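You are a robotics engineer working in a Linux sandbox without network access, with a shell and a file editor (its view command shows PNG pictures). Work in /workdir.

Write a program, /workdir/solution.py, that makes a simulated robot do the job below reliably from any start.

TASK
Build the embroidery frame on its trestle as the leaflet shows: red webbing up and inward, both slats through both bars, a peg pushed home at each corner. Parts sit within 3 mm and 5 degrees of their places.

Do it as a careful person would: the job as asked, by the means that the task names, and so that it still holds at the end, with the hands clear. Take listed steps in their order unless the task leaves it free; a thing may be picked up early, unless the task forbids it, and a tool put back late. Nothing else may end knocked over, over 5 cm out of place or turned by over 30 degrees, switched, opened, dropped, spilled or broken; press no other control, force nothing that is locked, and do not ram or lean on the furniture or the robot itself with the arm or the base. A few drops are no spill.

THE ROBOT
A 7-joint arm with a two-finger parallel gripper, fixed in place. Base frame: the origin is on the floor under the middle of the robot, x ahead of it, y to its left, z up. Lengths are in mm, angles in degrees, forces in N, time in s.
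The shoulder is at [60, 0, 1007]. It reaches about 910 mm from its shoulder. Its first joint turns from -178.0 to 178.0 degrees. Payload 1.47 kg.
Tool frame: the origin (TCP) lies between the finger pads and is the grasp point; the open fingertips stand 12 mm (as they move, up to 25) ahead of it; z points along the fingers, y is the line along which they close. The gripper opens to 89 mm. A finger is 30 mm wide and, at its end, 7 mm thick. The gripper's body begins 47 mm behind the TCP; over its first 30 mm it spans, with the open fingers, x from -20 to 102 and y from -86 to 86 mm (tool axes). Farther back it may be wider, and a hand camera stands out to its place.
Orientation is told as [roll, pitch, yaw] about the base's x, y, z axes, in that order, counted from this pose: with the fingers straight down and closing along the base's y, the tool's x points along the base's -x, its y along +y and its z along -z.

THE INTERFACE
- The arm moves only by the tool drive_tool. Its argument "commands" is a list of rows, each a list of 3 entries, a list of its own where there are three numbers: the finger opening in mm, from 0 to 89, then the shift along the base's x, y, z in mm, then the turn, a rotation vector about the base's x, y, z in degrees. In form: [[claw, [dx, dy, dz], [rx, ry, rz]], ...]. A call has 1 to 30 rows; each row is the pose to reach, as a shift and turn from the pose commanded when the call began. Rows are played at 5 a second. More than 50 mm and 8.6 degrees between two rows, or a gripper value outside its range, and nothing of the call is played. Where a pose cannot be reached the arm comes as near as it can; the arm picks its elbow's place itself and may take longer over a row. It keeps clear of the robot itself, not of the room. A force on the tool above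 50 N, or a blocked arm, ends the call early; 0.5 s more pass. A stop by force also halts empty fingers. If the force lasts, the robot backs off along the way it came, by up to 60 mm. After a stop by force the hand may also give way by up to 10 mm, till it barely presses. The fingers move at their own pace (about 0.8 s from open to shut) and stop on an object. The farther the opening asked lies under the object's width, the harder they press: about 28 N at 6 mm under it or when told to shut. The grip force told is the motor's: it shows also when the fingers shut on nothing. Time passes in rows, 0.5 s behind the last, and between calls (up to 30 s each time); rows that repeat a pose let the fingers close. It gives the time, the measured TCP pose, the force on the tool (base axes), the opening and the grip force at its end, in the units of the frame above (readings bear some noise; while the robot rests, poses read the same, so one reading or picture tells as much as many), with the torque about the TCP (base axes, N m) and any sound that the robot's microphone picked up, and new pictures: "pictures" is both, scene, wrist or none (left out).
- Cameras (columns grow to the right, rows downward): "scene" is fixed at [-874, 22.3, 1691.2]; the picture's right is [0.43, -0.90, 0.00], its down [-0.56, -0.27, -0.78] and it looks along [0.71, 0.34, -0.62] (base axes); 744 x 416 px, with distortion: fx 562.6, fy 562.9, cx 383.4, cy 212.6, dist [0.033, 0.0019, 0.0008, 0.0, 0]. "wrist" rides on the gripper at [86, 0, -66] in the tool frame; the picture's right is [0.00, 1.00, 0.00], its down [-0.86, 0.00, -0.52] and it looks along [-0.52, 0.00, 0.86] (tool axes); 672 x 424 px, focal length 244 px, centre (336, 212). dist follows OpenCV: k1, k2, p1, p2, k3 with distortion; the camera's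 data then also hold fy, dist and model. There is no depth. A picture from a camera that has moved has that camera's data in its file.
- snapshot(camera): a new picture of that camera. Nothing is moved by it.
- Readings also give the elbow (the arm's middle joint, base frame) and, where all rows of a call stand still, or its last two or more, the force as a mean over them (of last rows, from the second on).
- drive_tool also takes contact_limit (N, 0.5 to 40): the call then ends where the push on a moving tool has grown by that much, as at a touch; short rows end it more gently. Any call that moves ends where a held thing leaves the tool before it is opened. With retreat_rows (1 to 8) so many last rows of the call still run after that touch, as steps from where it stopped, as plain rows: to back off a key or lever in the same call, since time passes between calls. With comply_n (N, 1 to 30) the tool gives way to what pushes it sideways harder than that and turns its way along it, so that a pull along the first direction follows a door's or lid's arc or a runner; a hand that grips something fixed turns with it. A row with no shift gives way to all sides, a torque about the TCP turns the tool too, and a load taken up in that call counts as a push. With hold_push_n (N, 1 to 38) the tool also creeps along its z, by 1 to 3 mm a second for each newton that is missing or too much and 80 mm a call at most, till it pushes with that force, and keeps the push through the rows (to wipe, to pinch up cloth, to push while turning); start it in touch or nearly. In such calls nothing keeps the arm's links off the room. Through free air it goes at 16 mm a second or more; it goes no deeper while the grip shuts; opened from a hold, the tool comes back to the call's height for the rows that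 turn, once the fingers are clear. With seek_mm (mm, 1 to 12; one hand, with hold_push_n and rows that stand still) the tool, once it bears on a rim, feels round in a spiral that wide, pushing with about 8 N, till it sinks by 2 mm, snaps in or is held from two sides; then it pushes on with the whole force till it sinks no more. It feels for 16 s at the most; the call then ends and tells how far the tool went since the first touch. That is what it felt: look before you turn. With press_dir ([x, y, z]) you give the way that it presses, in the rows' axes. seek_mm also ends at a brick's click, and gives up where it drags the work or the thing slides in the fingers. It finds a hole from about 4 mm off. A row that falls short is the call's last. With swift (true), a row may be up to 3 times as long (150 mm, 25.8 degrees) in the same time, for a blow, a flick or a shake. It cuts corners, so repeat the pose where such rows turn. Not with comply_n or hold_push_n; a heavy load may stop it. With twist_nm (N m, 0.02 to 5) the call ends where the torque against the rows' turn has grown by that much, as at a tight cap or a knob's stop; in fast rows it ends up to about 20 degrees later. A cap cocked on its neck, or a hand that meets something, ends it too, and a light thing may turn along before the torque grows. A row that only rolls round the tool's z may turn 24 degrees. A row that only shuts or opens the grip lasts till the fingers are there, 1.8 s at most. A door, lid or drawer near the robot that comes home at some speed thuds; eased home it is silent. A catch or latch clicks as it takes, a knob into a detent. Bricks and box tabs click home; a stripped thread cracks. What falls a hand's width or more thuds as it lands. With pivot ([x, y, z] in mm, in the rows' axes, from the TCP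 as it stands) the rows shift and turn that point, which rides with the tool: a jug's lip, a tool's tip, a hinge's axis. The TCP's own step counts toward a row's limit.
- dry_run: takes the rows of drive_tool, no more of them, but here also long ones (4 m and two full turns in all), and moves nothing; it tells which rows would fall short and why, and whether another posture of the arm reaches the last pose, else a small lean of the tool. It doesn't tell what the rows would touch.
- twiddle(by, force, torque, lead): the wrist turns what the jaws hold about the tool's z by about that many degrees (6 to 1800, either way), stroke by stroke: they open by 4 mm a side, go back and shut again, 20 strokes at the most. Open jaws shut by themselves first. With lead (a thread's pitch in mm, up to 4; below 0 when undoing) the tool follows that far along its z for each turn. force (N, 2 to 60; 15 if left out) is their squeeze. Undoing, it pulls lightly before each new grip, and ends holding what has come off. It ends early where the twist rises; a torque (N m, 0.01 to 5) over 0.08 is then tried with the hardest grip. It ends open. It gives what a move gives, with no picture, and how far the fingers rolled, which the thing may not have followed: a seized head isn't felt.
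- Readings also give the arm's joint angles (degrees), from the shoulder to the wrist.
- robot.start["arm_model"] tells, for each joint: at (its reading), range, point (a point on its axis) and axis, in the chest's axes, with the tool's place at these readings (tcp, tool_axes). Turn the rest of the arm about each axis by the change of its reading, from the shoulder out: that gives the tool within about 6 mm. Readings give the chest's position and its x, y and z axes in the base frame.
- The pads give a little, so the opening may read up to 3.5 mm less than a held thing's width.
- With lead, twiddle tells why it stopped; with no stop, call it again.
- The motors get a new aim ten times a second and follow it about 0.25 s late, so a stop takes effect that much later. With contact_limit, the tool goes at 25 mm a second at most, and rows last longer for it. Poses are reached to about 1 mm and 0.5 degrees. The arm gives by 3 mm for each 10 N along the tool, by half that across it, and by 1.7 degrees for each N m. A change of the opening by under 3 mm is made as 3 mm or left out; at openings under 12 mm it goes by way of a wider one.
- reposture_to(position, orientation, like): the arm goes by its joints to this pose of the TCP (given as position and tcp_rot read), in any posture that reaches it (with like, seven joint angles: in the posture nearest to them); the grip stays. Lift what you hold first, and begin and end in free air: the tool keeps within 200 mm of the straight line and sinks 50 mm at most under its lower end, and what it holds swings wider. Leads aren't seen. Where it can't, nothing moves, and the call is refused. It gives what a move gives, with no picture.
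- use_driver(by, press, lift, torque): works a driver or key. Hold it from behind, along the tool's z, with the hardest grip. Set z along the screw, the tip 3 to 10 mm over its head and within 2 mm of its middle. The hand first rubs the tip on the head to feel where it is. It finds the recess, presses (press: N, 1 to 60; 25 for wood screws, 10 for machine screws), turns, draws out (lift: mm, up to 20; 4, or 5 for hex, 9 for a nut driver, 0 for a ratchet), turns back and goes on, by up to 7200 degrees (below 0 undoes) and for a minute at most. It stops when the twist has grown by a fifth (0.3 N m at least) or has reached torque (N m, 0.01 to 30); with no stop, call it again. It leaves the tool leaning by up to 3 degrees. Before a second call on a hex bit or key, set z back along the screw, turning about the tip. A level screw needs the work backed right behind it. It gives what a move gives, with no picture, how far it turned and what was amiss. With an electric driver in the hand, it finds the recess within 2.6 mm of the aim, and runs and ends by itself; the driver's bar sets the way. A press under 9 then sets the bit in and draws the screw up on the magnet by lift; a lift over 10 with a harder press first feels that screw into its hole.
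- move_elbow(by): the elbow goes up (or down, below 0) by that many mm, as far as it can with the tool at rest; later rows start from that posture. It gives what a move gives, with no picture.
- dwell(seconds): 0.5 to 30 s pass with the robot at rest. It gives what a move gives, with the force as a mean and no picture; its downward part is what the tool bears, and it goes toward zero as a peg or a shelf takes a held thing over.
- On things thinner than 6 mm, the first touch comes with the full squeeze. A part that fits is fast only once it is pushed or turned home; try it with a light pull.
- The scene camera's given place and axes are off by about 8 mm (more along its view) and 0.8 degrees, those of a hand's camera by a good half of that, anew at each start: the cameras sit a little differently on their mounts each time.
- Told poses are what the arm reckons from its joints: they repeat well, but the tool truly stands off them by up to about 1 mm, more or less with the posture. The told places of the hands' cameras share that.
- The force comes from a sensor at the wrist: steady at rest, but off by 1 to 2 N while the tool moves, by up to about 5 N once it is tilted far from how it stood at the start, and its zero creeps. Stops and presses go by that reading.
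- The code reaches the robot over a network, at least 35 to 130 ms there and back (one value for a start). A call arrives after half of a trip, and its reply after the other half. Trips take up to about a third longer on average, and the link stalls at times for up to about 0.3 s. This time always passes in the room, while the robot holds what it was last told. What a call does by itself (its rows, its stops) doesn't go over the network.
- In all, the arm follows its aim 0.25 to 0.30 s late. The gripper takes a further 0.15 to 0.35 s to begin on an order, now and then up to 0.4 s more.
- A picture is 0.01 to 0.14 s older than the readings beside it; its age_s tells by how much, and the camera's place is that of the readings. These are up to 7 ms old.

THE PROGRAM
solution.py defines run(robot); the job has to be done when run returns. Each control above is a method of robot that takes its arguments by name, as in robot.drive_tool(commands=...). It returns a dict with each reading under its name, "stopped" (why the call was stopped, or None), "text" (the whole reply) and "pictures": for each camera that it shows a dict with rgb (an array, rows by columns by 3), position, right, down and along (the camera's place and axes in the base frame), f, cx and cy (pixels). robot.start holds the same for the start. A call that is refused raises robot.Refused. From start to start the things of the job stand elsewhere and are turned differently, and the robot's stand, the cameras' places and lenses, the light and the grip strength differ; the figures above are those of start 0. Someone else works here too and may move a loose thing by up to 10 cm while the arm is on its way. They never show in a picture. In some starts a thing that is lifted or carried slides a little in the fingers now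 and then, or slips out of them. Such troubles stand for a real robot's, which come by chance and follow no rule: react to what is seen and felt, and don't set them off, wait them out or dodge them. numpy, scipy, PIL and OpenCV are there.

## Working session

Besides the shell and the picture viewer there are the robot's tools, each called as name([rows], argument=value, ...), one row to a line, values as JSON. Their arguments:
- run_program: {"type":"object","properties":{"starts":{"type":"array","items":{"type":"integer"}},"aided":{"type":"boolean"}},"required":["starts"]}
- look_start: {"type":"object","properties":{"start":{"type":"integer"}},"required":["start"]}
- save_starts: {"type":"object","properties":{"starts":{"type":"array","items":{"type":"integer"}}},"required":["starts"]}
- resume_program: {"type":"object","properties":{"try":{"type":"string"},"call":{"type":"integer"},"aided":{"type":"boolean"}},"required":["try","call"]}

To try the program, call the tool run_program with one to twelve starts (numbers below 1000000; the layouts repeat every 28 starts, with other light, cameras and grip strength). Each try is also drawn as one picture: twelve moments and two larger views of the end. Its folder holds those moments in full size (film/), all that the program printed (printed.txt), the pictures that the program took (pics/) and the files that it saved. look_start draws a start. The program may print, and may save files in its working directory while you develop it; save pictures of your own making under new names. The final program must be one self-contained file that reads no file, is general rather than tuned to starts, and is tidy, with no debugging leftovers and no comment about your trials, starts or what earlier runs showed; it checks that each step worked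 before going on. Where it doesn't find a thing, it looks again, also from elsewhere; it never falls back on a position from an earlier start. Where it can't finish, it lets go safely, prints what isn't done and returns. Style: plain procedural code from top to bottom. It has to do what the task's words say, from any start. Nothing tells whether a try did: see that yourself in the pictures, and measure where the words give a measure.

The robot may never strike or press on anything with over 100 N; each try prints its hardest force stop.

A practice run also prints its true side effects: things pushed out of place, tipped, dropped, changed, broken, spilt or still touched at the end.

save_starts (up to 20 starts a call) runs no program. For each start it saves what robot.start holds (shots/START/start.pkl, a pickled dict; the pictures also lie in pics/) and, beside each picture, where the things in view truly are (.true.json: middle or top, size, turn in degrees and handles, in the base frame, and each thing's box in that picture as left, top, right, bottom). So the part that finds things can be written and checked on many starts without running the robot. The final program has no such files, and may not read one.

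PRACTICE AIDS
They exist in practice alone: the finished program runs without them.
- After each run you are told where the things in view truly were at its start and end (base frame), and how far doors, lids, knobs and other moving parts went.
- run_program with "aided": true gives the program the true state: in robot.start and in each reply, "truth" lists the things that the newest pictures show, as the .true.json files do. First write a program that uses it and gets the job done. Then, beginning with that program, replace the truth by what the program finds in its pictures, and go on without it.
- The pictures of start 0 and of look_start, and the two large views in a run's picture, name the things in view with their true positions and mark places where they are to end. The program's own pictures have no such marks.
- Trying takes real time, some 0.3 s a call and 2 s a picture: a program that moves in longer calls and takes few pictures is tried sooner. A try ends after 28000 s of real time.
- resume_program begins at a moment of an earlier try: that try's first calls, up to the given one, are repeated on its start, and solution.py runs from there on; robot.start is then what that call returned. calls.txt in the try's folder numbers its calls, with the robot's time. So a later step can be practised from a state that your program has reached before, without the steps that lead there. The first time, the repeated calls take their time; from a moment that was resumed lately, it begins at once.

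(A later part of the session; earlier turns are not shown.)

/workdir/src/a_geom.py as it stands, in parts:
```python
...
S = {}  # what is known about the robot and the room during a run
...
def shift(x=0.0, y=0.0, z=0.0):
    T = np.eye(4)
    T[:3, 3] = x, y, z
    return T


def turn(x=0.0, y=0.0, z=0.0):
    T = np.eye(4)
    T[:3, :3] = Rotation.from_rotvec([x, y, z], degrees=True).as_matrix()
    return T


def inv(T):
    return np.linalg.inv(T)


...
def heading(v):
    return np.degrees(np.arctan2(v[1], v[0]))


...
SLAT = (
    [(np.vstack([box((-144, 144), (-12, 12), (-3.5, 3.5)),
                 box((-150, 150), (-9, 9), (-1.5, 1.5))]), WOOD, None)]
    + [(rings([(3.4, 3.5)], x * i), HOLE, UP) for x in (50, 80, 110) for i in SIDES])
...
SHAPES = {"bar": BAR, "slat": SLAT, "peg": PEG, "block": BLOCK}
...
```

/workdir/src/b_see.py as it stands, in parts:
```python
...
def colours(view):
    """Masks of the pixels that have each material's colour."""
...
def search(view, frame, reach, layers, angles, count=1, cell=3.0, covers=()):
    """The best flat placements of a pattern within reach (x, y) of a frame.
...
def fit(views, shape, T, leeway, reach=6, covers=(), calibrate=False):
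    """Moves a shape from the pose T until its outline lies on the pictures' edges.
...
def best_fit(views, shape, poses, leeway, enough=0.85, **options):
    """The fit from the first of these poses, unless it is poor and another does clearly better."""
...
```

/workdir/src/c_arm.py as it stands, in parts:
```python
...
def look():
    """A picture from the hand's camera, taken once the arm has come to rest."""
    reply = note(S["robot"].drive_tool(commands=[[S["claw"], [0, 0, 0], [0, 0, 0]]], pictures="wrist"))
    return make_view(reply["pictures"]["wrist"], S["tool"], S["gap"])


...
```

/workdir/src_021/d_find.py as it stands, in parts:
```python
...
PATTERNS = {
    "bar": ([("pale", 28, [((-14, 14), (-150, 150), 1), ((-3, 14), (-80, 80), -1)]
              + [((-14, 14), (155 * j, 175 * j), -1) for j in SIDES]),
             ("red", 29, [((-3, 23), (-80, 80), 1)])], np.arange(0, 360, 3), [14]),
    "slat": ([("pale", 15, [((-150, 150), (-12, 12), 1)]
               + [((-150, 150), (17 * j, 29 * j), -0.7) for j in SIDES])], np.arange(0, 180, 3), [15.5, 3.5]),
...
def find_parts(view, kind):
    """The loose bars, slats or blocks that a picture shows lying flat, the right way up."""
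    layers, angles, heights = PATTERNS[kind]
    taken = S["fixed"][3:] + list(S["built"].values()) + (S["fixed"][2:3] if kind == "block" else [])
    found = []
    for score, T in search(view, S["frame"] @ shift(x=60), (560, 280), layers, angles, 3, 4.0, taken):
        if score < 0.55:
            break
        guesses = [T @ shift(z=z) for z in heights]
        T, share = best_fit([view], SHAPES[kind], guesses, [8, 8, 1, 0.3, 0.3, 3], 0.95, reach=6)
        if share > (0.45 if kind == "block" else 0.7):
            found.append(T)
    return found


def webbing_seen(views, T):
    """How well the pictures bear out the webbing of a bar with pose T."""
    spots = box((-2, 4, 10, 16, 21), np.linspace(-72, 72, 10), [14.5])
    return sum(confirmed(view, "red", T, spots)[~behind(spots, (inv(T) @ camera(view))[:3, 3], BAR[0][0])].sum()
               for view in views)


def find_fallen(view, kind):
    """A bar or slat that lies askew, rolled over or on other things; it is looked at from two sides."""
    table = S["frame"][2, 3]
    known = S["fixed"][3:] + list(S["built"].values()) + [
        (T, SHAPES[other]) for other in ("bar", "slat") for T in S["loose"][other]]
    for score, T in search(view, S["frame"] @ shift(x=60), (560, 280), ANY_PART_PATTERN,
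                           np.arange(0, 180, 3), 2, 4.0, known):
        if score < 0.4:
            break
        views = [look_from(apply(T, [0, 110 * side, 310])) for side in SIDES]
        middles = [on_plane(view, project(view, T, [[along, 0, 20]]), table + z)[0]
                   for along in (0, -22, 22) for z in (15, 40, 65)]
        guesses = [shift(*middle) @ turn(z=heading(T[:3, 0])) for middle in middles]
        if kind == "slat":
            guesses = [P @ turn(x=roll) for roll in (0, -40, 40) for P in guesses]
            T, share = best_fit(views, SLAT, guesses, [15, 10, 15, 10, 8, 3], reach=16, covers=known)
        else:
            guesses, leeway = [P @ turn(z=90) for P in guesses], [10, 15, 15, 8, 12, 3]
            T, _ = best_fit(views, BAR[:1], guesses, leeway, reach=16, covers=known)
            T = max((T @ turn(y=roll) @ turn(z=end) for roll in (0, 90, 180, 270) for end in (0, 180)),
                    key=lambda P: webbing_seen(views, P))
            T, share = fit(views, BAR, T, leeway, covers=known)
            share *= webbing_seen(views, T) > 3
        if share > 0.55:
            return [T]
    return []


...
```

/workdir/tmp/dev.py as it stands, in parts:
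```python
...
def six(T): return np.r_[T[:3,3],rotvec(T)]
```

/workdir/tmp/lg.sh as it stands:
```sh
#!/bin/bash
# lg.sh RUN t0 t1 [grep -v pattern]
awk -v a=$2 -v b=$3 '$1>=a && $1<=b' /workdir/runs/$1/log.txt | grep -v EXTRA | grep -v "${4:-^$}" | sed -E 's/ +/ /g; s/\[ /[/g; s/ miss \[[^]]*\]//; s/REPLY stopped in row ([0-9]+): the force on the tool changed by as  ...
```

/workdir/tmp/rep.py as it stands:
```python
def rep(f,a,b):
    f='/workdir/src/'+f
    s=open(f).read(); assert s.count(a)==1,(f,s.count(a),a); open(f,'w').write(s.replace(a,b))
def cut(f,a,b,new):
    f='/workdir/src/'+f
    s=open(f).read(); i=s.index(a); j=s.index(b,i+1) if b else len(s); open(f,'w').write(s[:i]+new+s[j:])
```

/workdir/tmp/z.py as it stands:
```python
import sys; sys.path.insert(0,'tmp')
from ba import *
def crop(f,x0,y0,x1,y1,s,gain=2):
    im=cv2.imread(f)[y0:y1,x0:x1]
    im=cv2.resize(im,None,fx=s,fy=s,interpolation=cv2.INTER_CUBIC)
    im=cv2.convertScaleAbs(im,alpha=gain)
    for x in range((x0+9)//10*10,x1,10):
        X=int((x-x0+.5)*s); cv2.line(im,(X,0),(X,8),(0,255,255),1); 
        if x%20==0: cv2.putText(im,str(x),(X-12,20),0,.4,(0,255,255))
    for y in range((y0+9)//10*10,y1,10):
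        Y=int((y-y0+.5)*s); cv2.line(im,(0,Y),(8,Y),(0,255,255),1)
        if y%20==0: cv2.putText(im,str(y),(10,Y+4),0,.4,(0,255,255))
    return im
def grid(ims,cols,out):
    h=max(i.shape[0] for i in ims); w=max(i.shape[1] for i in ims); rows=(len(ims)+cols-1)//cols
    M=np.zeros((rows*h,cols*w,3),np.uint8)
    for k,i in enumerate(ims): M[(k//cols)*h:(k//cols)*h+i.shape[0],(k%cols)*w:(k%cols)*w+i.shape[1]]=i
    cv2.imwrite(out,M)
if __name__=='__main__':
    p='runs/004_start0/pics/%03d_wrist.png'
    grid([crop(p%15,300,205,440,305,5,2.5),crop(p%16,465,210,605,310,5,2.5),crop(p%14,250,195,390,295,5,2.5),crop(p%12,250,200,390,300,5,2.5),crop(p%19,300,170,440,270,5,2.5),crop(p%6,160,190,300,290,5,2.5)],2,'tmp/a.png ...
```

View /workdir/tmp/a.png

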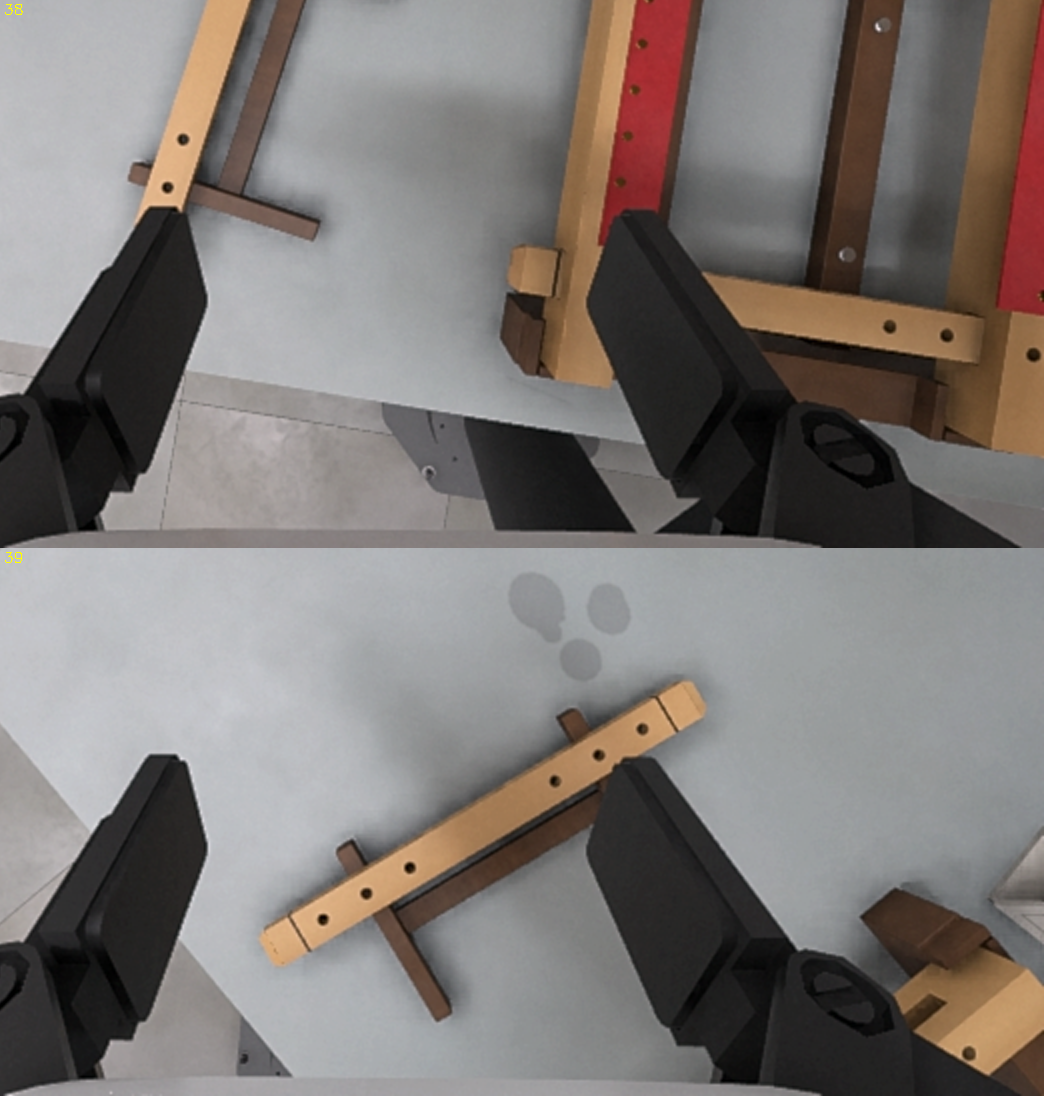

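```bash
cd /workdir && for d in runs/026_start* runs/027_start*; do echo -n "$(basename $d): touches6=$(grep -c 'move False limit 6' $d/log.txt) fallen_slat=$(grep 'find_fallen slat' $d/log.txt | grep -vc '\[\]') fallen_bar=$(grep 'find_fallen bar' $d/log.txt | grep -vc '\[\]') at: "; grep 'move False limit 6' $d/log.txt | awk '{printf "%s ", $1}'; echo; done; W=170 tmp/lg.sh 027_start44 200 246 | grep -v "reposture\|easiest\|claw" | head -30; cat tmp/dev.py | head -30
```

```text
026_start30: touches6=0 fallen_slat=0 fallen_bar=0 at: 
026_start33: touches6=0 fallen_slat=0 fallen_bar=0 at: 
026_start34: touches6=0 fallen_slat=0 fallen_bar=2 at: 
026_start36: touches6=1 fallen_slat=0 fallen_bar=1 at: 235 
026_start37: touches6=0 fallen_slat=0 fallen_bar=1 at: 
026_start38: touches6=0 fallen_slat=0 fallen_bar=2 at: 
026_start39: touches6=0 fallen_slat=0 fallen_bar=0 at: 
026_start40: touches6=0 fallen_slat=0 fallen_bar=2 at: 
026_start41: touches6=1 fallen_slat=0 fallen_bar=0 at: 311 
026_start43: touches6=0 fallen_slat=0 fallen_bar=0 at: 
027_start43: touches6=0 fallen_slat=0 fallen_bar=0 at: 
027_start44: touches6=6 fallen_slat=1 fallen_bar=2 at: 241 249 257 264 272 283 
027_start45: touches6=0 fallen_slat=0 fallen_bar=2 at: 
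027_start46: touches6=8 fallen_slat=2 fallen_bar=2 at: 244 251 258 265 272 278 285 291 
027_start47: touches6=0 fallen_slat=0 fallen_bar=3 at: 
 200 move True limit 6 [66.91 -99.99 65.93] [0.22 0.49 0.1 ] F [-0.6 0.7 -0.3] [55 11 0 133 1 36 -81]
 202 move True [67.31 -100.63 150.13] [0.28 0.14 0.2 ] F [0.3 0. -0.5] [54 2 0 129 0 49 -81]
 203 look 36 tool [67.17 -100.48 149.83 0.35 0.29 -0.05] gap 34.5
 203 fit slat [36] share 1.00 [0.3 -99.96 48.31 0.2 0.09 -0.02] moved [0.4 -0.52 0.29 0.01 0.25 0.03]
 203 fit trestle [36] share 0.90 [-0.1 0.21 0.06 0. -0. 0.01] moved [-0.1 0.21 0.06 0. -0. 0.01]
 208 look 37 tool [29.97 -129.14 377.9 24.17 24.02 -87.62] gap 88.4
 208 find_parts ('block',) [[362, 24, 15, 0, 0, 7]]
 208 find_pegs () [[477, 46, 8, 27, -112, -112], [359, 46, 47, 0, 0, 45], [364, -155, 7, 59, -83, -83], [419, -41, 8, 16, -119, -119]]
 208 find_parts ('slat',) []
 211 look 38 tool [-233.83 -73.17 208.49 22.59 25.14 -81.29] gap 88.4
 214 look 39 tool [-427.77 -48.45 208.37 11.06 29.69 -39.99] gap 88.4
 214 fit slat [38, 39] share 0.94 [-348.2 -26.29 16.25 -6.29 -5.86 86.38] moved [1.25 -3.99 1.35 -7.8 0.12 -0.48]
 214 find_fallen slat [[-348, -26, 16, -6, -6, 86]]
 219 look 40 tool [-350.14 -11.32 121.72 22.06 8.96 -90.73] gap 34.1
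 219 fit slat [40] share 1.00 [-347.61 -26.4 15.77 6.05 -5.94 -93.38] moved [0.08 0.53 -0.56 -0.24 0.33 -0.07]
 222 move True limit 4 [-349.92 -10.78 69.92] [-0.53 0.33 0.67] F [-0.2 0.1 -0.2] [94 58 0 58 -24 59 62]
 223 look 41 tool [-349.85 -11.14 69.52 22.3 9.34 -91.29] gap 34.1
 223 fit slat [41] share 1.00 [-347.45 -26.39 15.14 5.67 -6.04 -93.34] moved [-0.02 0.07 -0.65 -0.16 -0.3 0.06]
 226 move True limit 4 [-349.35 -10.33 34.92] [-0.18 0.64 -0.62] F [0.2 0.5 0.1] [93 61 0 59 -24 55 63]
 227 PICKED slat 3
 229 move True [-348.94 -11.12 125.32] [0.35 -0.64 0.3 ] F [-0.2 0.1 -0.9] [93 54 0 56 -23 64 59]
 233 look 42 tool [305.73 100.48 133.45 31.4 0.42 -177.07] gap 24.4
 233 fit slat [42] share 0.92 [290.49 99.96 112.68 -0.46 0.22 -179.36] moved [-0.58 0.54 -0.67 -0.14 -0.37 0.56]
 234 move True [301.36 99.83 68.44] [0.22 -0.57 -0.4 ] F [-0.3 -0.2 -0.4] [38 46 -2 79 -23 55 96]
 235 move True [301.08 99.55 68.54] [-0.06 -0.81 -0.3 ] F [-0.4 0.5 -0.5] [38 46 -2 79 -23 55 96]
 236 look 43 tool [301.15 99.62 68.54 -31.82 -0.26 176.74] gap 24.4
 236 fit slat [43] share 0.95 [285.59 99.67 48.23 1.03 0.39 -179.96] moved [0.42 -0.41 0.53 -0.11 0.65 -0.01]
 236 fit trestle [43] share 0.00 [0. 0. 0. -0. 0. 0.] moved [0. 0. 0. -0. 0. 0.]
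 237 move True [296.34 100.89 68.34] [-0.45 0.87 0.21] F [-0.1 0. -0.5] [39 46 -2 78 -22 56 95]
 238 move True [297.19 99.9 68.04] [0.46 -0.16 -0.54] F [-0.1 0.6 -0.3] [38 46 -2 78 -22 55 95]
import sys,json,glob,pickle,time,os
sys.path.insert(0,'/workdir/tmp')
import numpy as np, cv2
from z import grid
np.set_printoptions(precision=2,suppress=True,linewidth=170)
src=''.join(open(f).read() for f in sorted(glob.glob('/workdir/src/[a-y]_*.py')))
exec(compile(src,'all','exec'))
S['mount']=np.eye(4)
NOM=np.eye(4); NOM[:3,:3]=np.array([[0,1,0],[-.8563,0,-.5164],[-.5164,0,.8563]]).T; NOM[:3,:3]=Rotation.from_matrix(NOM[:3,:3]).as_matrix(); NOM[:3,3]=[86.3,0,-66.3]
def lv(f,gap=89):
    j=json.load(open(f.replace('.png','.json'))); j['rgb']=cv2.imread(f)[...,::-1].copy()
    v=make_view(j,None,gap)
    if 'wrist' in f: v['tool']=v['told']@inv(NOM)
    v['raw']=j['rgb'][...,::-1].copy(); v['name']=f
    return v
def draw(v,items,s=2,gain=1.4,covers=()):
    im=cv2.resize(cv2.convertScaleAbs(v['raw'],alpha=gain),None,fx=s,fy=s,interpolation=cv2.INTER_CUBIC)
    for T,shape in items:
        pts,px,n,k,sz=outline(v,T,shape,hidden(v,covers))[:5]
        if not len(px): continue
        d,st=edges(v,px,n,k,2)
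        for p,dd,ss in zip(px,d,st):
            col=(255,0,0) if ss<.05 else (0,255,0) if abs(dd)<.5 else (0,255,255) if dd>0 else (255,0,255)
            cv2.circle(im,tuple(np.round(((p+.5)*s-.5)*16).astype(int)),int(16*max(1,s/4)),col,-1,cv2.LINE_AA,4)
    return im
def six(T): return np.r_[T[:3,3],rotvec(T)]
```

```bash
cd /workdir && cat tmp/show.py | head -20; cat > tmp/t1.py <<'E'
exec(open('/workdir/tmp/dev.py').read())
def load(run,i):
    d=pickle.load(open('/workdir/runs/%s/v%03d.pkl'%(run,i),'rb'))
    S.update(d.pop('S')); d['rgb']=d['rgb'].astype(np.float32)/125
    S['built']={n:(T,SHAPES[n.split()[-1]]) for n,(T,_) in S['built'].items()}
    return d
for run,i in (('027_start46',37),('027_start46',52),('027_start46',24),('027_start44',37)):
    v=load(run,i)
    layers,angles,heights=PATTERNS['slat']
    taken=S['fixed'][3:]+list(S['built'].values())
    for score,T in search(v,S['frame']@shift(x=60),(560,280),layers,angles,3,4.0,taken):
        print(run,i,'%.2f'%score,six(inv(S['frame'])@T))
        if score>.4:
            for z in heights:
                P,sh=fit([v],SLAT,T@shift(z=z),[8,8,1,.3,.3,3],reach=6); print('    %.2f'%sh,six(inv(S['frame'])@P))
E
python3 tmp/t1.py
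```

```text
# show.py RUN scale ids... : overlays the logged fits on the logged views
exec(open('/workdir/tmp/dev.py').read())
def lp(run,i):
    v=pickle.load(open(f'runs/{run}/v{i:03d}.pkl','rb')); v['rgb']=v['rgb'].astype(np.float32)/(125 if v['rgb'].dtype==np.uint8 else 1)
    v['raw']=np.clip(v['rgb'][...,::-1]*125,0,255).astype(np.uint8); S.update(v['S']); return v
def fits(run):
    out=[]
    try:
        f=open(f'runs/{run}/fits.pkl','rb')
        while True: out.append(pickle.load(f))
    except (EOFError,FileNotFoundError): return out
ALL=dict(SHAPES,trestle=TRESTLE)
if __name__=='__main__':
    run=sys.argv[1]; sc=float(sys.argv[2]); ims=[]; F=fits(run); crop=None
    for a in sys.argv[3:]:
        if ',' in a: crop=list(map(int,a.split(',')))
    for a in sys.argv[3:]:
        if ',' in a: continue
        i=abs(int(a)); v=lp(run,i); items=[]
        for ids,name,T0,T,lee,k,m in F:
027_start46 37 0.95 [-340.  -16.   -0.   -0.   -0.   81.]
    0.69 [-337.88  -14.42   15.38   -0.05   -0.04   81.06]
    0.44 [-347.69  -15.11    3.47   -0.05   -0.01   81.09]
027_start46 37 0.32 [-300.  128.    0.   -0.    0.   72.]
027_start46 37 0.32 [-348. -176.    0.   -0.    0.   90.]
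027_start46 52 0.96 [-340.  -16.   -0.   -0.   -0.   81.]
    0.84 [-337.91  -13.89   15.45   -0.03   -0.04   81.43]
    0.44 [-348.17  -14.39    3.47   -0.05   -0.02   81.48]
027_start46 52 0.33 [-344. -152.   -0.   -0.    0.   90.]
027_start46 52 0.32 [-332.  144.   -0.   -0.    0.   90.]
027_start46 24 0.95 [-276.  -28.    0.   -0.   -0.   81.]
    0.88 [-273.75  -24.15   15.53   -0.02   -0.01   81.08]
    0.60 [-281.86  -24.37    3.53   -0.03    0.01   81.12]
027_start46 24 0.94 [-340.  -16.   -0.   -0.   -0.   81.]
    0.70 [-337.43  -14.09   15.36   -0.05   -0.04   81.1 ]
    0.49 [-347.14  -14.26    3.49   -0.04   -0.03   81.1 ]
027_start46 24 0.35 [-284. -188.    0.   -0.    0.   90.]
027_start44 37 0.93 [-352.  -28.   -0.   -0.   -0.   87.]
    0.63 [-349.68  -26.61   15.3    -0.06   -0.05   86.48]
    0.34 [-359.82  -29.08    3.42   -0.06   -0.04   86.53]
027_start44 37 0.44 [  -8. -148.   -0.   -0.    0.    0.]
    0.10 [ -15.43 -142.74   15.61    0.01    0.     -0.08]
    0.12 [ -12.8  -143.93    3.61    0.01    0.     -0.11]
027_start44 37 0.36 [-328.  108.   -0.   -0.    0.   78.]
```

```bash
cd /workdir && cat > tmp/t2.py <<'E'
exec(open('/workdir/tmp/dev.py').read())
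import re
def load(run,i):
    d=pickle.load(open('/workdir/runs/%s/v%03d.pkl'%(run,i),'rb'))
    S.update(d.pop('S')); d['rgb']=d['rgb'].astype(np.float32)/125
    S['built']={n:(T,SHAPES[n.split()[-1]]) for n,(T,_) in S['built'].items()}
    return d
for d in sorted(glob.glob('runs/02[3567]_start*')):
    run=os.path.basename(d); last=None; lastview=None; looks=[]
    for line in open(d+'/log.txt'):
        m=re.match(r'\s*(\d+) look (\d+)',line)
        if m: looks.append(int(m[2]))
        m=re.match(r"\s*(\d+)\s+find_parts \('block'",line)
        if m: lastview=looks[-1]
        m=re.match(r'\s*(\d+)\s+find_fallen (\w+) (\[\[.*)',line)
        if m:
            kind=m[2]; got=np.array(eval(m[3])[0],float)
            G=shift(*got[:3])@turn(*got[3:])
            v=load(run,lastview); layers,angles,heights=PATTERNS[kind]
            taken=S['fixed'][3:]+list(S['built'].values()); out=''
            for score,T in search(v,S['frame']@shift(x=60),(560,280),layers,angles,3,4.0,taken):
                if np.linalg.norm((inv(S['frame'])@T)[:2,3]-got[:2])<40:
                    P,sh=best_fit([v],SHAPES[kind],[T@shift(z=z) for z in heights],[8,8,1,.3,.3,3],.95,reach=6)
                    out='score %.2f share %.2f'%(score,sh)
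            print(run,m[1],kind,got[:3],'lean %.0f'%np.degrees(np.arccos(np.clip(G[2,2],-1,1))),out)
E
python3 tmp/t2.py
```

```text
023_start28 83 bar [-107.    1.   53.] lean 30 
023_start28 225 slat [-290. -101.   24.] lean 7 score 0.89 share 0.37
023_start32 181 slat [-50.   0.  56.] lean 18 score 0.82 share 0.41
026_start34 41 bar [214. -28.  14.] lean 0 score 0.53 share 0.37
026_start34 94 bar [214. -28.  14.] lean 0 score 0.53 share 0.36
026_start36 75 bar [304.  35.  14.] lean 0 score 0.54 share 0.28
026_start37 40 bar [288.   8.  14.] lean 0 score 0.91 share 0.64
026_start38 40 bar [202.  42.  14.] lean 0 score 0.54 share 0.35
026_start38 82 bar [203.  42.  14.] lean 0 score 0.55 share 0.30
026_start40 70 bar [287.   3.  15.] lean 1 score 0.91 share 0.67
026_start40 115 bar [287.   3.  15.] lean 0 score 0.51 share 0.25
027_start44 48 bar [248.  21.  14.] lean 1 score 0.54 share 0.23
027_start44 91 bar [248.  21.  14.] lean 0 score 0.53 share 0.25
027_start44 214 slat [-348.  -26.   16.] lean 8 score 0.93 share 0.63
027_start45 106 bar [266.  68.  13.] lean 0 score 0.54 share 0.23
027_start45 134 bar [195.  28.  14.] lean 0 score 0.89 share 0.66
027_start46 44 bar [278.  13.  15.] lean 1 score 0.54 share 0.24
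027_start46 86 bar [203. -20.  14.] lean 0 score 0.53 share 0.29
027_start46 138 slat [-336.  -14.   17.] lean 3 score 0.94 share 0.70
027_start46 217 slat [-336.  -14.   16.] lean 3 score 0.95 share 0.69
027_start47 41 bar [272.  -4.  14.] lean 0 score 0.90 share 0.67
027_start47 343 bar [228.  -1.  18.] lean 73 score 0.53 share 0.13
027_start47 396 bar [228.  -1.  18.] lean 73 score 0.53 share 0.42
```

```bash
cd /workdir && for r in 026_start34 027_start44 027_start46 026_start38; do W=150 tmp/lg.sh $r 25 50 | grep "look \|find_" | head -8; echo; done; W=150 tmp/lg.sh 027_start47 25 420 | grep "MISHAP\|find_fallen\|PICKED\|find_parts ('bar\|TOUCH\|False"
```

```text
 25 look 6 tool [-0.79 -0.15 36.2 0.08 -0.09 -90.15] gap 0.0
 34 look 7 tool [30.6 -129.64 377.99 24.39 24.21 -87.64] gap 88.8
 34 find_parts ('block',) [[373, 59, 15, 0, 0, -3]]
 34 find_pegs () [[461, 96, 8, 53, -90, -90], [427, -115, 8, 85, 34, 34], [338, -107, 8, 38, -104, -104]]
 34 find_parts ('bar',) [[285, 0, 14, 0, 0, 0]]
 34 find_parts ('slat',) [[-271, -2, 15, 0, 0, 67], [-212, -27, 16, 0, 0, 67]]
 38 look 8 tool [318.89 -78.39 208.26 26.88 22.57 -97.21] gap 88.8
 41 look 9 tool [114.09 -54.84 208.62 21.45 25.66 -77.02] gap 88.8

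 34 look 7 tool [29.62 -129.35 378.2 24.4 24.23 -87.31] gap 88.8
 34 find_parts ('block',) [[362, 24, 15, 0, 0, 7]]
 34 find_pegs () [[359, 46, 47, 0, 0, 45], [365, -155, 7, 59, -83, -83], [478, 46, 8, 27, -112, -112], [420, -41, 8, 17, -119, -119]]
 34 find_parts ('bar',) [[174, 8, 14, 0, 0, 2]]
 34 find_parts ('slat',) [[-285, -31, 15, 0, 0, 87]]
 37 look 8 tool [-233.83 -72.88 208.09 22.68 25.36 -81.33] gap 88.8
 40 look 9 tool [-427.91 -48.3 208.37 11.01 29.61 -40.26] gap 88.8
 45 look 10 tool [330.94 7.19 208.17 37.89 13.67 -136.77] gap 88.8

 26 look 6 tool [0.17 -0.31 35.8 0.12 -0.03 -90.07] gap 0.0
 35 look 7 tool [29.79 -129.74 378.27 24.33 24.04 -87.59] gap 88.8
 35 find_parts ('block',) [[399, 80, 15, 0, 0, 173]]
 35 find_pegs () [[478, -71, 8, 27, 112, 112], [361, -70, 8, 84, 37, 37], [396, 58, 47, 0, 0, 45], [402, 102, 47, 0, 0, 45]]
 35 find_parts ('bar',) [[204, -20, 14, 0, 0, 4]]
 35 find_parts ('slat',) [[-274, -24, 16, 0, 0, 81], [-338, -14, 15, 0, 0, 81]]
 40 look 8 tool [356.62 -7.82 208.09 39.54 12.04 -141.33] gap 88.8
 44 look 9 tool [147.74 -7.62 208.23 33.39 18.15 -119.41] gap 88.8

 32 look 7 tool [30.67 -129.96 377.69 24.4 24.33 -87.38] gap 88.7
 32 find_parts ('block',) [[381, 0, 15, 0, 0, 0]]
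 32 find_pegs () [[446, 38, 8, 2, 127, 127], [341, 1, 8, 90, 7, 7], [353, 190, 8, 18, 118, 118], [253, -169, 8, 87, 26, 26]]
 32 find_parts ('bar',) [[285, 0, 14, 0, 0, 0]]
 32 find_parts ('slat',) [[-230, 4, 16, 0, 0, 79], [-292, 16, 15, 0, 0, 79]]
 36 look 8 tool [310.83 21.42 207.78 25.03 23.9 -90.44] gap 88.7
 40 look 9 tool [106.05 -11.7 207.62 20.29 26.36 -72.85] gap 88.7
 40 find_fallen bar [[202, 42, 14, 0, 0, 8]]

 27 TOUCH row 11
 27 move False limit 3 [0.42 0.21 22.57] [0.36 0.79 16.5 ] F [-0.2 0.1 0.4] [53 32 2 109 -1 39 10]
 34 find_parts ('bar',) [[190, -3, 14, 0, 0, 4]]
 41 find_fallen bar [[272, -4, 14, 0, 0, -7]]
 54 PICKED bar 1
 56 MISHAP the bar has slipped out of the fingers
 63 find_parts ('bar',) []
 78 find_fallen bar []
 80 find_parts ('bar',) [[272, -4, 14, 0, 0, -7]]
 91 find_fallen bar []
 96 find_parts ('bar',) []
 102 find_fallen bar []
 106 find_parts ('bar',) [[272, -4, 14, 0, 0, -7]]
 118 find_fallen bar []
 123 find_parts ('bar',) []
 137 find_fallen bar []
 142 find_parts ('bar',) []
 155 find_fallen bar []
 159 find_parts ('bar',) [[273, -4, 14, 0, 0, -7]]
 172 find_fallen bar []
 183 TOUCH row 8
 183 move False limit 4 [277.05 -4.34 57.02] [0. 0.54 16.44] F [-0.3 -0.3 0.6] [26 31 -1 104 1 45 -13]
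 183 MISHAP the fingers met something above the bar
 190 find_parts ('bar',) []
 206 find_fallen bar []
 210 find_parts ('bar',) [[272, -4, 14, 0, 0, -7]]
 222 find_fallen bar []
 227 find_parts ('bar',) []
 236 find_fallen bar []
 240 find_parts ('bar',) [[272, -4, 14, 0, 0, -7]]
 251 find_fallen bar []
 256 find_parts ('bar',) []
 272 find_fallen bar []
 277 find_parts ('bar',) []
 293 find_fallen bar []
 296 find_parts ('bar',) [[273, -4, 14, 0, 0, -7]]
 307 find_fallen bar []
 321 TOUCH row 11
 321 move False limit 4 [276.48 -4.91 49.12] [0.19 0.08 8.16] F [-0.5 -0.6 1. ] [55 37 -33 102 27 49 150]
 321 MISHAP the fingers met something above the bar
 331 find_parts ('bar',) []
 343 find_fallen bar [[228, -1, 18, 4, 73, -6]]
 346 find_parts ('bar',) [[273, -4, 14, 0, 0, -7]]
 360 PICKED bar 2
 388 find_parts ('bar',) []
 396 find_fallen bar [[228, -1, 18, 4, 73, -6]]
 410 PICKED bar 3
 419 TOUCH row 12
 419 move False limit 3 [168.22 0.86 36.55] [-0.54 0.42 1.37] F [-0.3 0.3 1.2] [58 41 -4 102 -57 65 48]
```

```bash
cd /workdir && grep -n "look " runs/027_start47/log.txt | awk '$2>=60 && $2<=345 {printf "%s:%s ", $2,$4}'; echo; grep "look " runs/027_start47/log.txt | awk '$1>=60 && $1<=345 {printf "%s:%s ", $1,$3}'; cat > tmp/t3.py <<'E'
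exec(open('/workdir/tmp/dev.py').read())
def load(run,i):
    d=pickle.load(open('/workdir/runs/%s/v%03d.pkl'%(run,i),'rb'))
    S.update(d.pop('S')); d['rgb']=d['rgb'].astype(np.float32)/125
    S['built']={n:(T,SHAPES[n.split()[-1]]) for n,(T,_) in S['built'].items()}
    return d
ims=[]
for run,i in (('026_start34',7),('027_start44',7),('027_start46',7),('027_start47',7)):
    v=load(run,i); c=colours(v)
    im=np.clip(v['rgb'][...,::-1]*125,0,255).astype(np.uint8); m=im.copy()//3
    m[c['dark']]=(0,60,120); m[c['pale']]=(120,220,255); m[c['red']]=(0,0,255)
    ims.append(cv2.resize(np.hstack([im[60:280,380:600],m[60:280,380:600]]),None,fx=2,fy=2,interpolation=cv2.INTER_NEAREST))
cv2.imwrite('tmp/a.png',np.vstack([np.hstack(ims[:2]),np.hstack(ims[2:])]))
E
python3 tmp/t3.py
```

```text
63:12 68:13 71:14 74:15 78:16 80:17 83:18 86:19 88:20 91:21 96:22 100:23 102:24 106:25 109:26 113:27 115:28 118:29 123:30 128:31 131:32 134:33 137:34 142:35 146:36 149:37 151:38 155:39 159:40 162:41 166:42 170:43 172:44 177:45 181:46 190:47 196:48 200:49 203:50 206:51 210:52 213:53 216:54 218:55 222:56 227:57 232:58 236:59 240:60 242:61 246:62 248:63 251:64 256:65 262:66 264:67 268:68 272:69 277:70 282:71 285:72 289:73 293:74 296:75 299:76 302:77 304:78 307:79 315:80 318:81 331:82 335:83 337:84 340:85 343:86 
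63:12 68:13 71:14 74:15 78:16 80:17 83:18 86:19 88:20 91:21 96:22 100:23 102:24 106:25 109:26 113:27 115:28 118:29 123:30 128:31 131:32 134:33 137:34 142:35 146:36 149:37 151:38 155:39 159:40 162:41 166:42 170:43 172:44 177:45 181:46 190:47 196:48 200:49 203:50 206:51 210:52 213:53 216:54 218:55 222:56 227:57 232:58 236:59 240:60 242:61 246:62 248:63 251:64 256:65 262:66 264:67 268:68 272:69 277:70 282:71 285:72 289:73 293:74 296:75 299:76 302:77 304:78 307:79 315:80 318:81 331:82 335:83 337:84 340:85 343:86 
```

View /workdir/tmp/a.png

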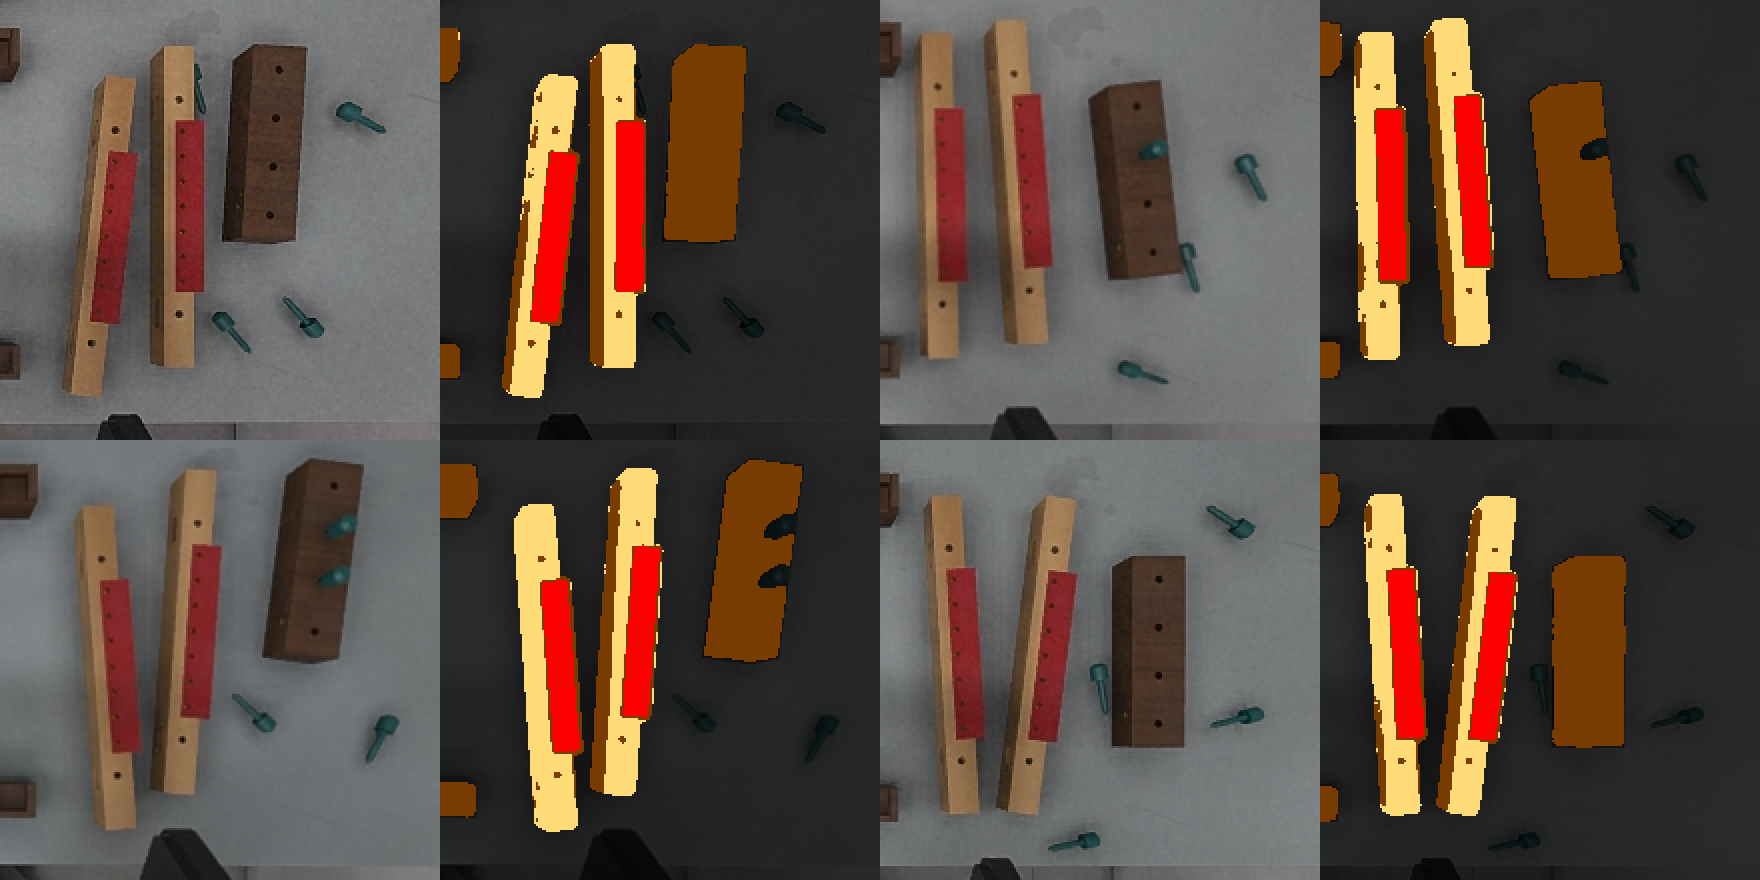

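```bash
cd /workdir && W=150 tmp/lg.sh 027_start47 60 92 | grep "look \|find_\|fit bar" | head -30; python3 tmp/show.py 027_start47 1 -12 -13 -14 -17 -18 -19 >/dev/null
```

```text
 63 look 12 tool [30.65 -129.86 378.45 24.11 24.12 -87.66] gap 88.9
 63 find_parts ('block',) [[380, 0, 15, 0, 0, 0]]
 63 find_pegs () [[479, 124, 7, 82, 44, 44], [338, -16, 7, 10, -122, -122], [330, -182, 7, 63, 78, 78], [490, -58, 7, 62, 80, 80]]
 63 find_parts ('bar',) []
 63 find_parts ('slat',) [[-202, -7, 16, 0, 0, 96], [-266, -14, 16, 0, 0, 96]]
 68 look 13 tool [345.09 -51.25 208.53 22.88 24.94 -82.9 ] gap 88.9
 71 look 14 tool [141.46 -23.86 208.17 17.14 27.71 -61.65] gap 88.9
 71 fit bar [13, 14] share 0.42 [231.94 -1.44 16.57 6.09 104.99 -4.84] moved [0.48 -0.21 -0.1 0.02 1.41 -0.02]
 74 look 15 tool [389.92 -55.51 208.22 24.28 24.64 -86.81] gap 88.9
 78 look 16 tool [185.72 -28.97 208.26 18.55 27.24 -66.5 ] gap 88.9
 78 fit bar [15, 16] share 0.30 [274.14 -5.43 20.07 107.72 -5.91 137.4 ] moved [-0.01 0.75 -0.01 -0. 0.45 -0.02]
 78 find_fallen bar []
 80 look 17 tool [330.52 -99.43 278.16 24.19 24.51 -87.56] gap 88.9
 80 find_parts ('block',) [[380, 0, 14, 0, 0, 0]]
 80 find_pegs () [[480, 124, 7, 82, 45, 45], [338, -16, 7, 11, -122, -122], [490, -58, 7, 62, 80, 80], [330, -182, 7, 63, 78, 78]]
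 80 find_parts ('bar',) [[272, -4, 14, 0, 0, -7]]
 83 look 18 tool [341.48 -55.28 208.53 23.08 25.04 -82.8 ] gap 88.9
 86 look 19 tool [137.71 -28.03 208.27 17.06 27.85 -61.15] gap 88.9
 86 fit bar [18, 19] share 1.00 [236.47 -2.15 17.5 4.08 71.53 -5.91] moved [-0.05 0.06 -0.06 0.01 -0.31 -0.05]
 88 look 20 tool [80.5 -33.16 208.59 15.36 28.47 -55.03] gap 88.9
 91 look 21 tool [-129.01 -22.25 208.44 9.73 30.04 -34.14] gap 88.9
 91 fit bar [20, 21] share 0.15 [-59.44 9.61 31.04 179.68 0.01 -7.35] moved [0.72 4.5 -0.05 -0.01 -4.41 -0.01]
 91 find_fallen bar []
```

View /workdir/tmp/a.png

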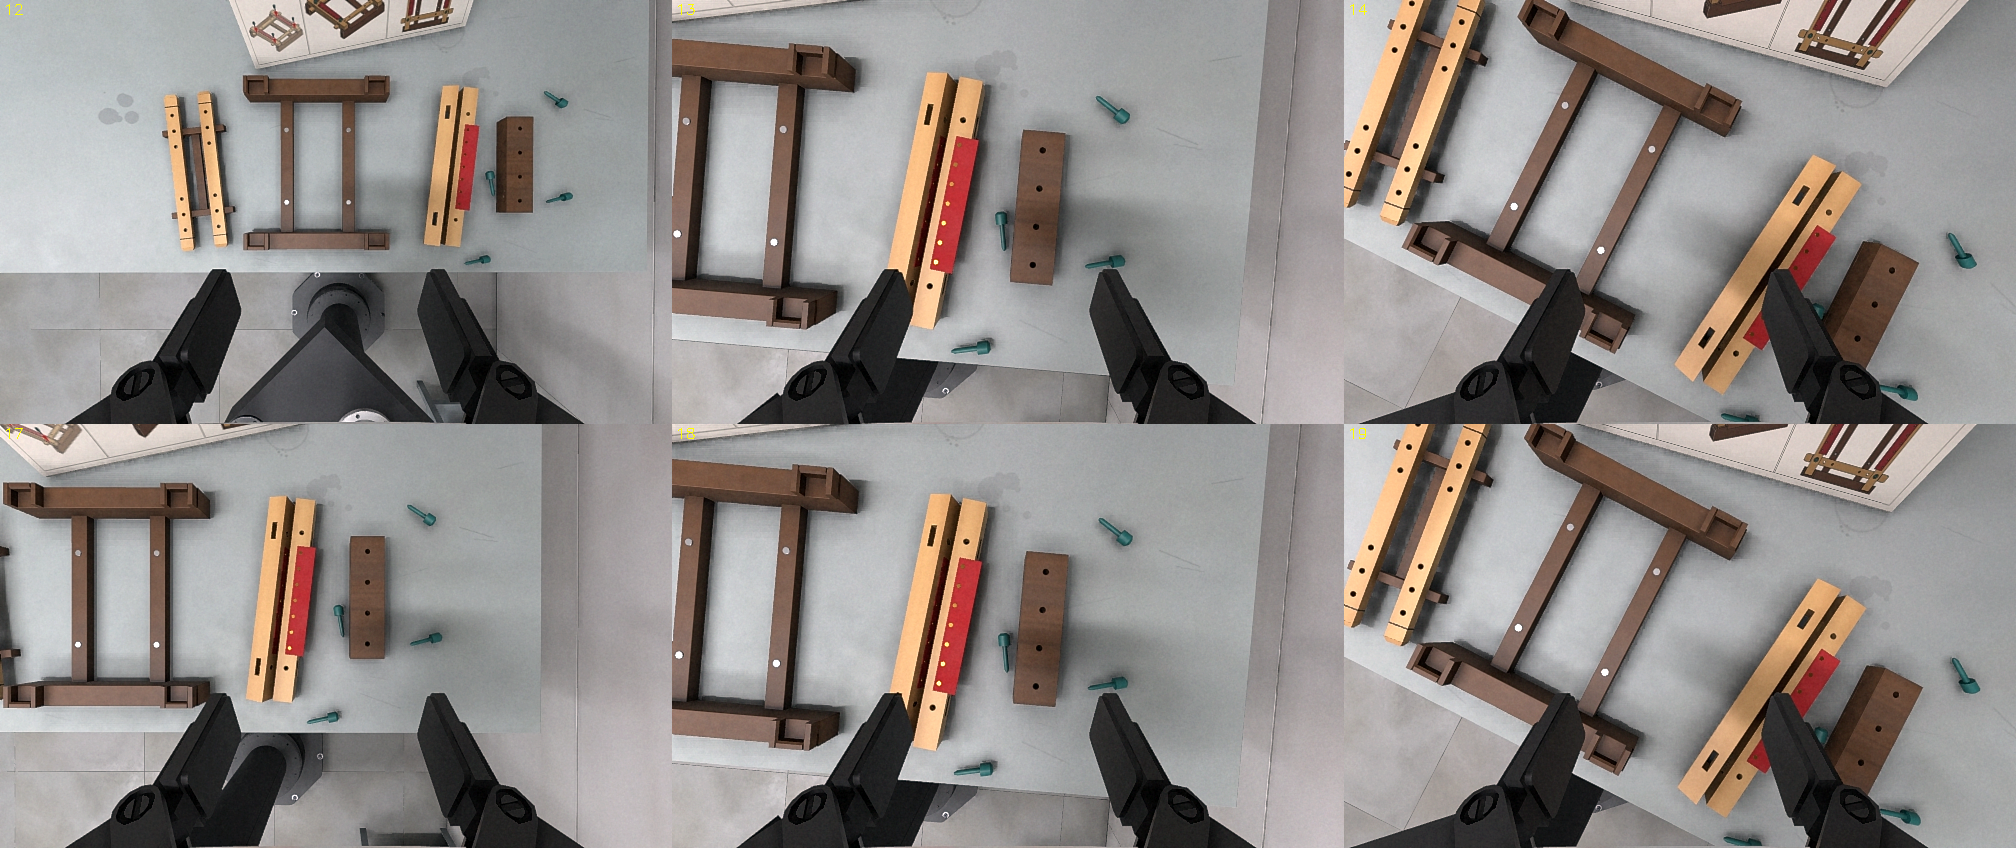

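```bash
cd /workdir && sed -i "s/if np.linalg.norm((inv(S\['frame'\])@T)\[:2,3\]-got\[:2\])<40:/if not out and np.linalg.norm((inv(S['frame'])@T)[:2,3]-got[:2])<40:/; s/02\[3567\]_start/0[12]?_start/" tmp/t2.py && python3 tmp/t2.py 2>&1 | awk '{print}' | grep -v "lean [01] " | head -40; python3 tmp/t2.py 2>&1 | grep "lean [01] " | awk '{print $NF}' | sort | tr '\n' ' '
```

```text
015_start15 114 bar [-114.    0.   53.] lean 60 score 0.77 share 0.53
Traceback (most recent call last):
  File "/workdir/tmp/t2.py", line 10, in <module>
    for line in open(d+'/log.txt'):
                ~~~~^^^^^^^^^^^^^^
FileNotFoundError: [Errno 2] No such file or directory: 'runs/016_start13/log.txt'
```

```bash
cd /workdir && sed -i "s/    run=os.path.basename(d); last=None/    if not os.path.exists(d+'\/log.txt') or not os.path.exists(d+'\/v007.pkl'): continue\n    run=os.path.basename(d); last=None/; s/            v=load(run,lastview);/            if not os.path.exists('runs\/%s\/v%03d.pkl'%(run,lastview)): continue\n            v=load(run,lastview);/" tmp/t2.py && python3 tmp/t2.py > tmp/t2.txt 2>&1;  grep -v "lean [01] " tmp/t2.txt| head -40; grep "lean [01] " tmp/t2.txt | awk '{print $(NF-2)"/"$NF}' | sort | tr '\n' ' '
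```

```text
015_start15 114 bar [-114.    0.   53.] lean 60 score 0.77 share 0.53
019_start28 66 bar [-106.    0.   53.] lean 30 score 0.75 share 0.38
019_start32 69 bar [ 7. 62. 30.] lean 74 score 0.53 share 0.35
019_start32 105 bar [281.   0.  18.] lean 74 score 0.54 share 0.16
019_start32 146 bar [281.   0.  18.] lean 74 score 0.53 share 0.16
019_start32 184 bar [205.   0.  18.] lean 75 score 0.54 share 0.27
019_start32 220 bar [204.   0.  18.] lean 74 score 0.53 share 0.22
019_start32 257 bar [202.   0.  18.] lean 74 score 0.54 share 0.29
019_start32 294 bar [203.   0.  18.] lean 74 score 0.54 share 0.31
019_start32 332 bar [207.   0.  18.] lean 74 score 0.54 share 0.29
019_start32 370 bar [202.   0.  18.] lean 74 score 0.53 share 0.27
019_start32 406 bar [207.  -1.  18.] lean 74 score 0.54 share 0.26
019_start32 441 bar [204.   0.  18.] lean 74 score 0.54 share 0.27
019_start32 478 bar [206.   0.  18.] lean 74 score 0.54 share 0.24
019_start32 514 bar [206.  -1.  18.] lean 74 score 0.54 share 0.38
019_start32 551 bar [205.  -1.  18.] lean 74 score 0.54 share 0.26
023_start28 83 bar [-107.    1.   53.] lean 30 
023_start28 225 slat [-290. -101.   24.] lean 7 score 0.89 share 0.37
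023_start32 181 slat [-50.   0.  56.] lean 18 score 0.82 share 0.41
027_start44 214 slat [-348.  -26.   16.] lean 8 score 0.93 share 0.63
027_start46 138 slat [-336.  -14.   17.] lean 3 score 0.94 share 0.70
027_start46 217 slat [-336.  -14.   16.] lean 3 score 0.95 share 0.69
027_start47 343 bar [228.  -1.  18.] lean 73 score 0.53 share 0.13
027_start47 396 bar [228.  -1.  18.] lean 73 score 0.53 share 0.42
0.75/0.67 0.77/0.66 0.89/0.66 0.90/0.64 0.90/0.64 0.90/0.67 0.90/0.67 0.90/0.67 0.90/0.67 0.91/0.64 0.91/0.66 0.91/0.67 0.91/0.67 0.91/0.67 0.91/0.68 0.91/0.69 0.92/0.65 0.92/0.67 0.92/0.67 0.92/0.67 0.92/0.68 0.92/0.69 0.92/0.71 0.93/0.67 0.93/0.67 0.95/0.71 
```

```bash
cd /workdir && cp -r src src_027 && python3 - <<'E'
exec(open('/workdir/tmp/rep.py').read())
rep('d_find.py','''    found = []
    for score, T in search(view, S["frame"] @ shift(x=60), (560, 280), layers, angles, 3, 4.0, taken):''','''    # Once a grasp has failed, a doubtful match is left to a closer look.
    found, enough = [], 0.45 if kind == "block" else 0.7 if S["failed"] else 0.58
    for score, T in search(view, S["frame"] @ shift(x=60), (560, 280), layers, angles, 3, 4.0, taken):''')
rep('d_find.py','''        if share > (0.45 if kind == "block" else 0.7):''','''        if share > enough:''')
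rep('d_find.py','''            T, share = best_fit(views, SLAT, guesses, [15, 10, 15, 10, 8, 3], reach=16, covers=known)
''','''            T, share = best_fit(views, SLAT, guesses, [15, 10, 15, 10, 8, 3], reach=16, covers=known)
            # Pictures tell little of a slat's roll, so it counts as level unless they speak against that.
            level = T @ turn(x=heading([T[2, 2], -T[2, 1]]))
            level = fit(views, SLAT, level, [3, 3, 3, 0.05, 2, 1], reach=4, covers=known)
            T, share = level if level[1] > share - 0.1 else (T, share)
''')
rep('d_find.py','''            share *= webbing_seen(views, T) > 3
''','''            share *= share > 0.85 or webbing_seen(views, T) > 3
''')
E
cat > tmp/t4.py <<'E'
exec(open('/workdir/tmp/dev.py').read())
def load(run,i):
    d=pickle.load(open('/workdir/runs/%s/v%03d.pkl'%(run,i),'rb'))
    S.update(d.pop('S')); d['rgb']=d['rgb'].astype(np.float32)/125; d['id']=i
    S['built']={n:(T,SHAPES[n.split()[-1]]) for n,(T,_) in S['built'].items()}
    return d
import re
_fit=fit
for d in sorted(glob.glob('runs/0[12]?_start*')):
    run=os.path.basename(d); looks=[]
    if not os.path.exists(d+'/log.txt'): continue
    for line in open(d+'/log.txt'):
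        m=re.match(r'\s*(\d+) look (\d+)',line)
        if m: looks.append(int(m[2]))
        m=re.match(r'\s*(\d+)\s+find_fallen slat (\[\[.*)',line)
        if m and os.path.exists('runs/%s/v%03d.pkl'%(run,looks[-1])):
            got=np.array(eval(m[2])[0],float)
            vs=[load(run,i) for i in looks[-2:]]
            T=S['frame']@shift(*got[:3])@turn(*got[3:])
            known = S["fixed"][3:] + list(S["built"].values())
            T,share=fit(vs,SLAT,T,[15,10,15,10,8,3],reach=6,covers=known)
            level = T @ turn(x=heading([T[2, 2], -T[2, 1]]))
            L,s2=fit(vs,SLAT,level,[3,3,3,.05,2,1],reach=4,covers=known)
            print(run,m[1],'roll %.1f pitch %.1f share %.2f | level roll %.1f pitch %.1f z %.1f share %.2f'%(np.degrees(np.arcsin(T[2,1])),np.degrees(np.arcsin(T[2,0])),share,np.degrees(np.arcsin(L[2,1])),np.degrees(np.arcsin(L[2,0])),L[2,3]-S['frame'][2,3],s2))
E
python3 tmp/t4.py
```

```text
023_start28 225 roll 5.7 pitch -4.5 share 0.91 | level roll -0.0 pitch -4.6 z 23.6 share 0.93
023_start32 181 roll 6.4 pitch -16.7 share 0.97 | level roll -0.0 pitch -16.6 z 55.4 share 0.89
027_start44 214 roll -7.8 pitch -0.1 share 0.94 | level roll -0.0 pitch -0.1 z 15.8 share 1.00
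027_start46 138 roll -3.5 pitch 0.0 share 1.00 | level roll -0.0 pitch -0.0 z 16.4 share 1.00
027_start46 217 roll -3.6 pitch -0.0 share 1.00 | level roll -0.0 pitch -0.1 z 16.0 share 1.00
```

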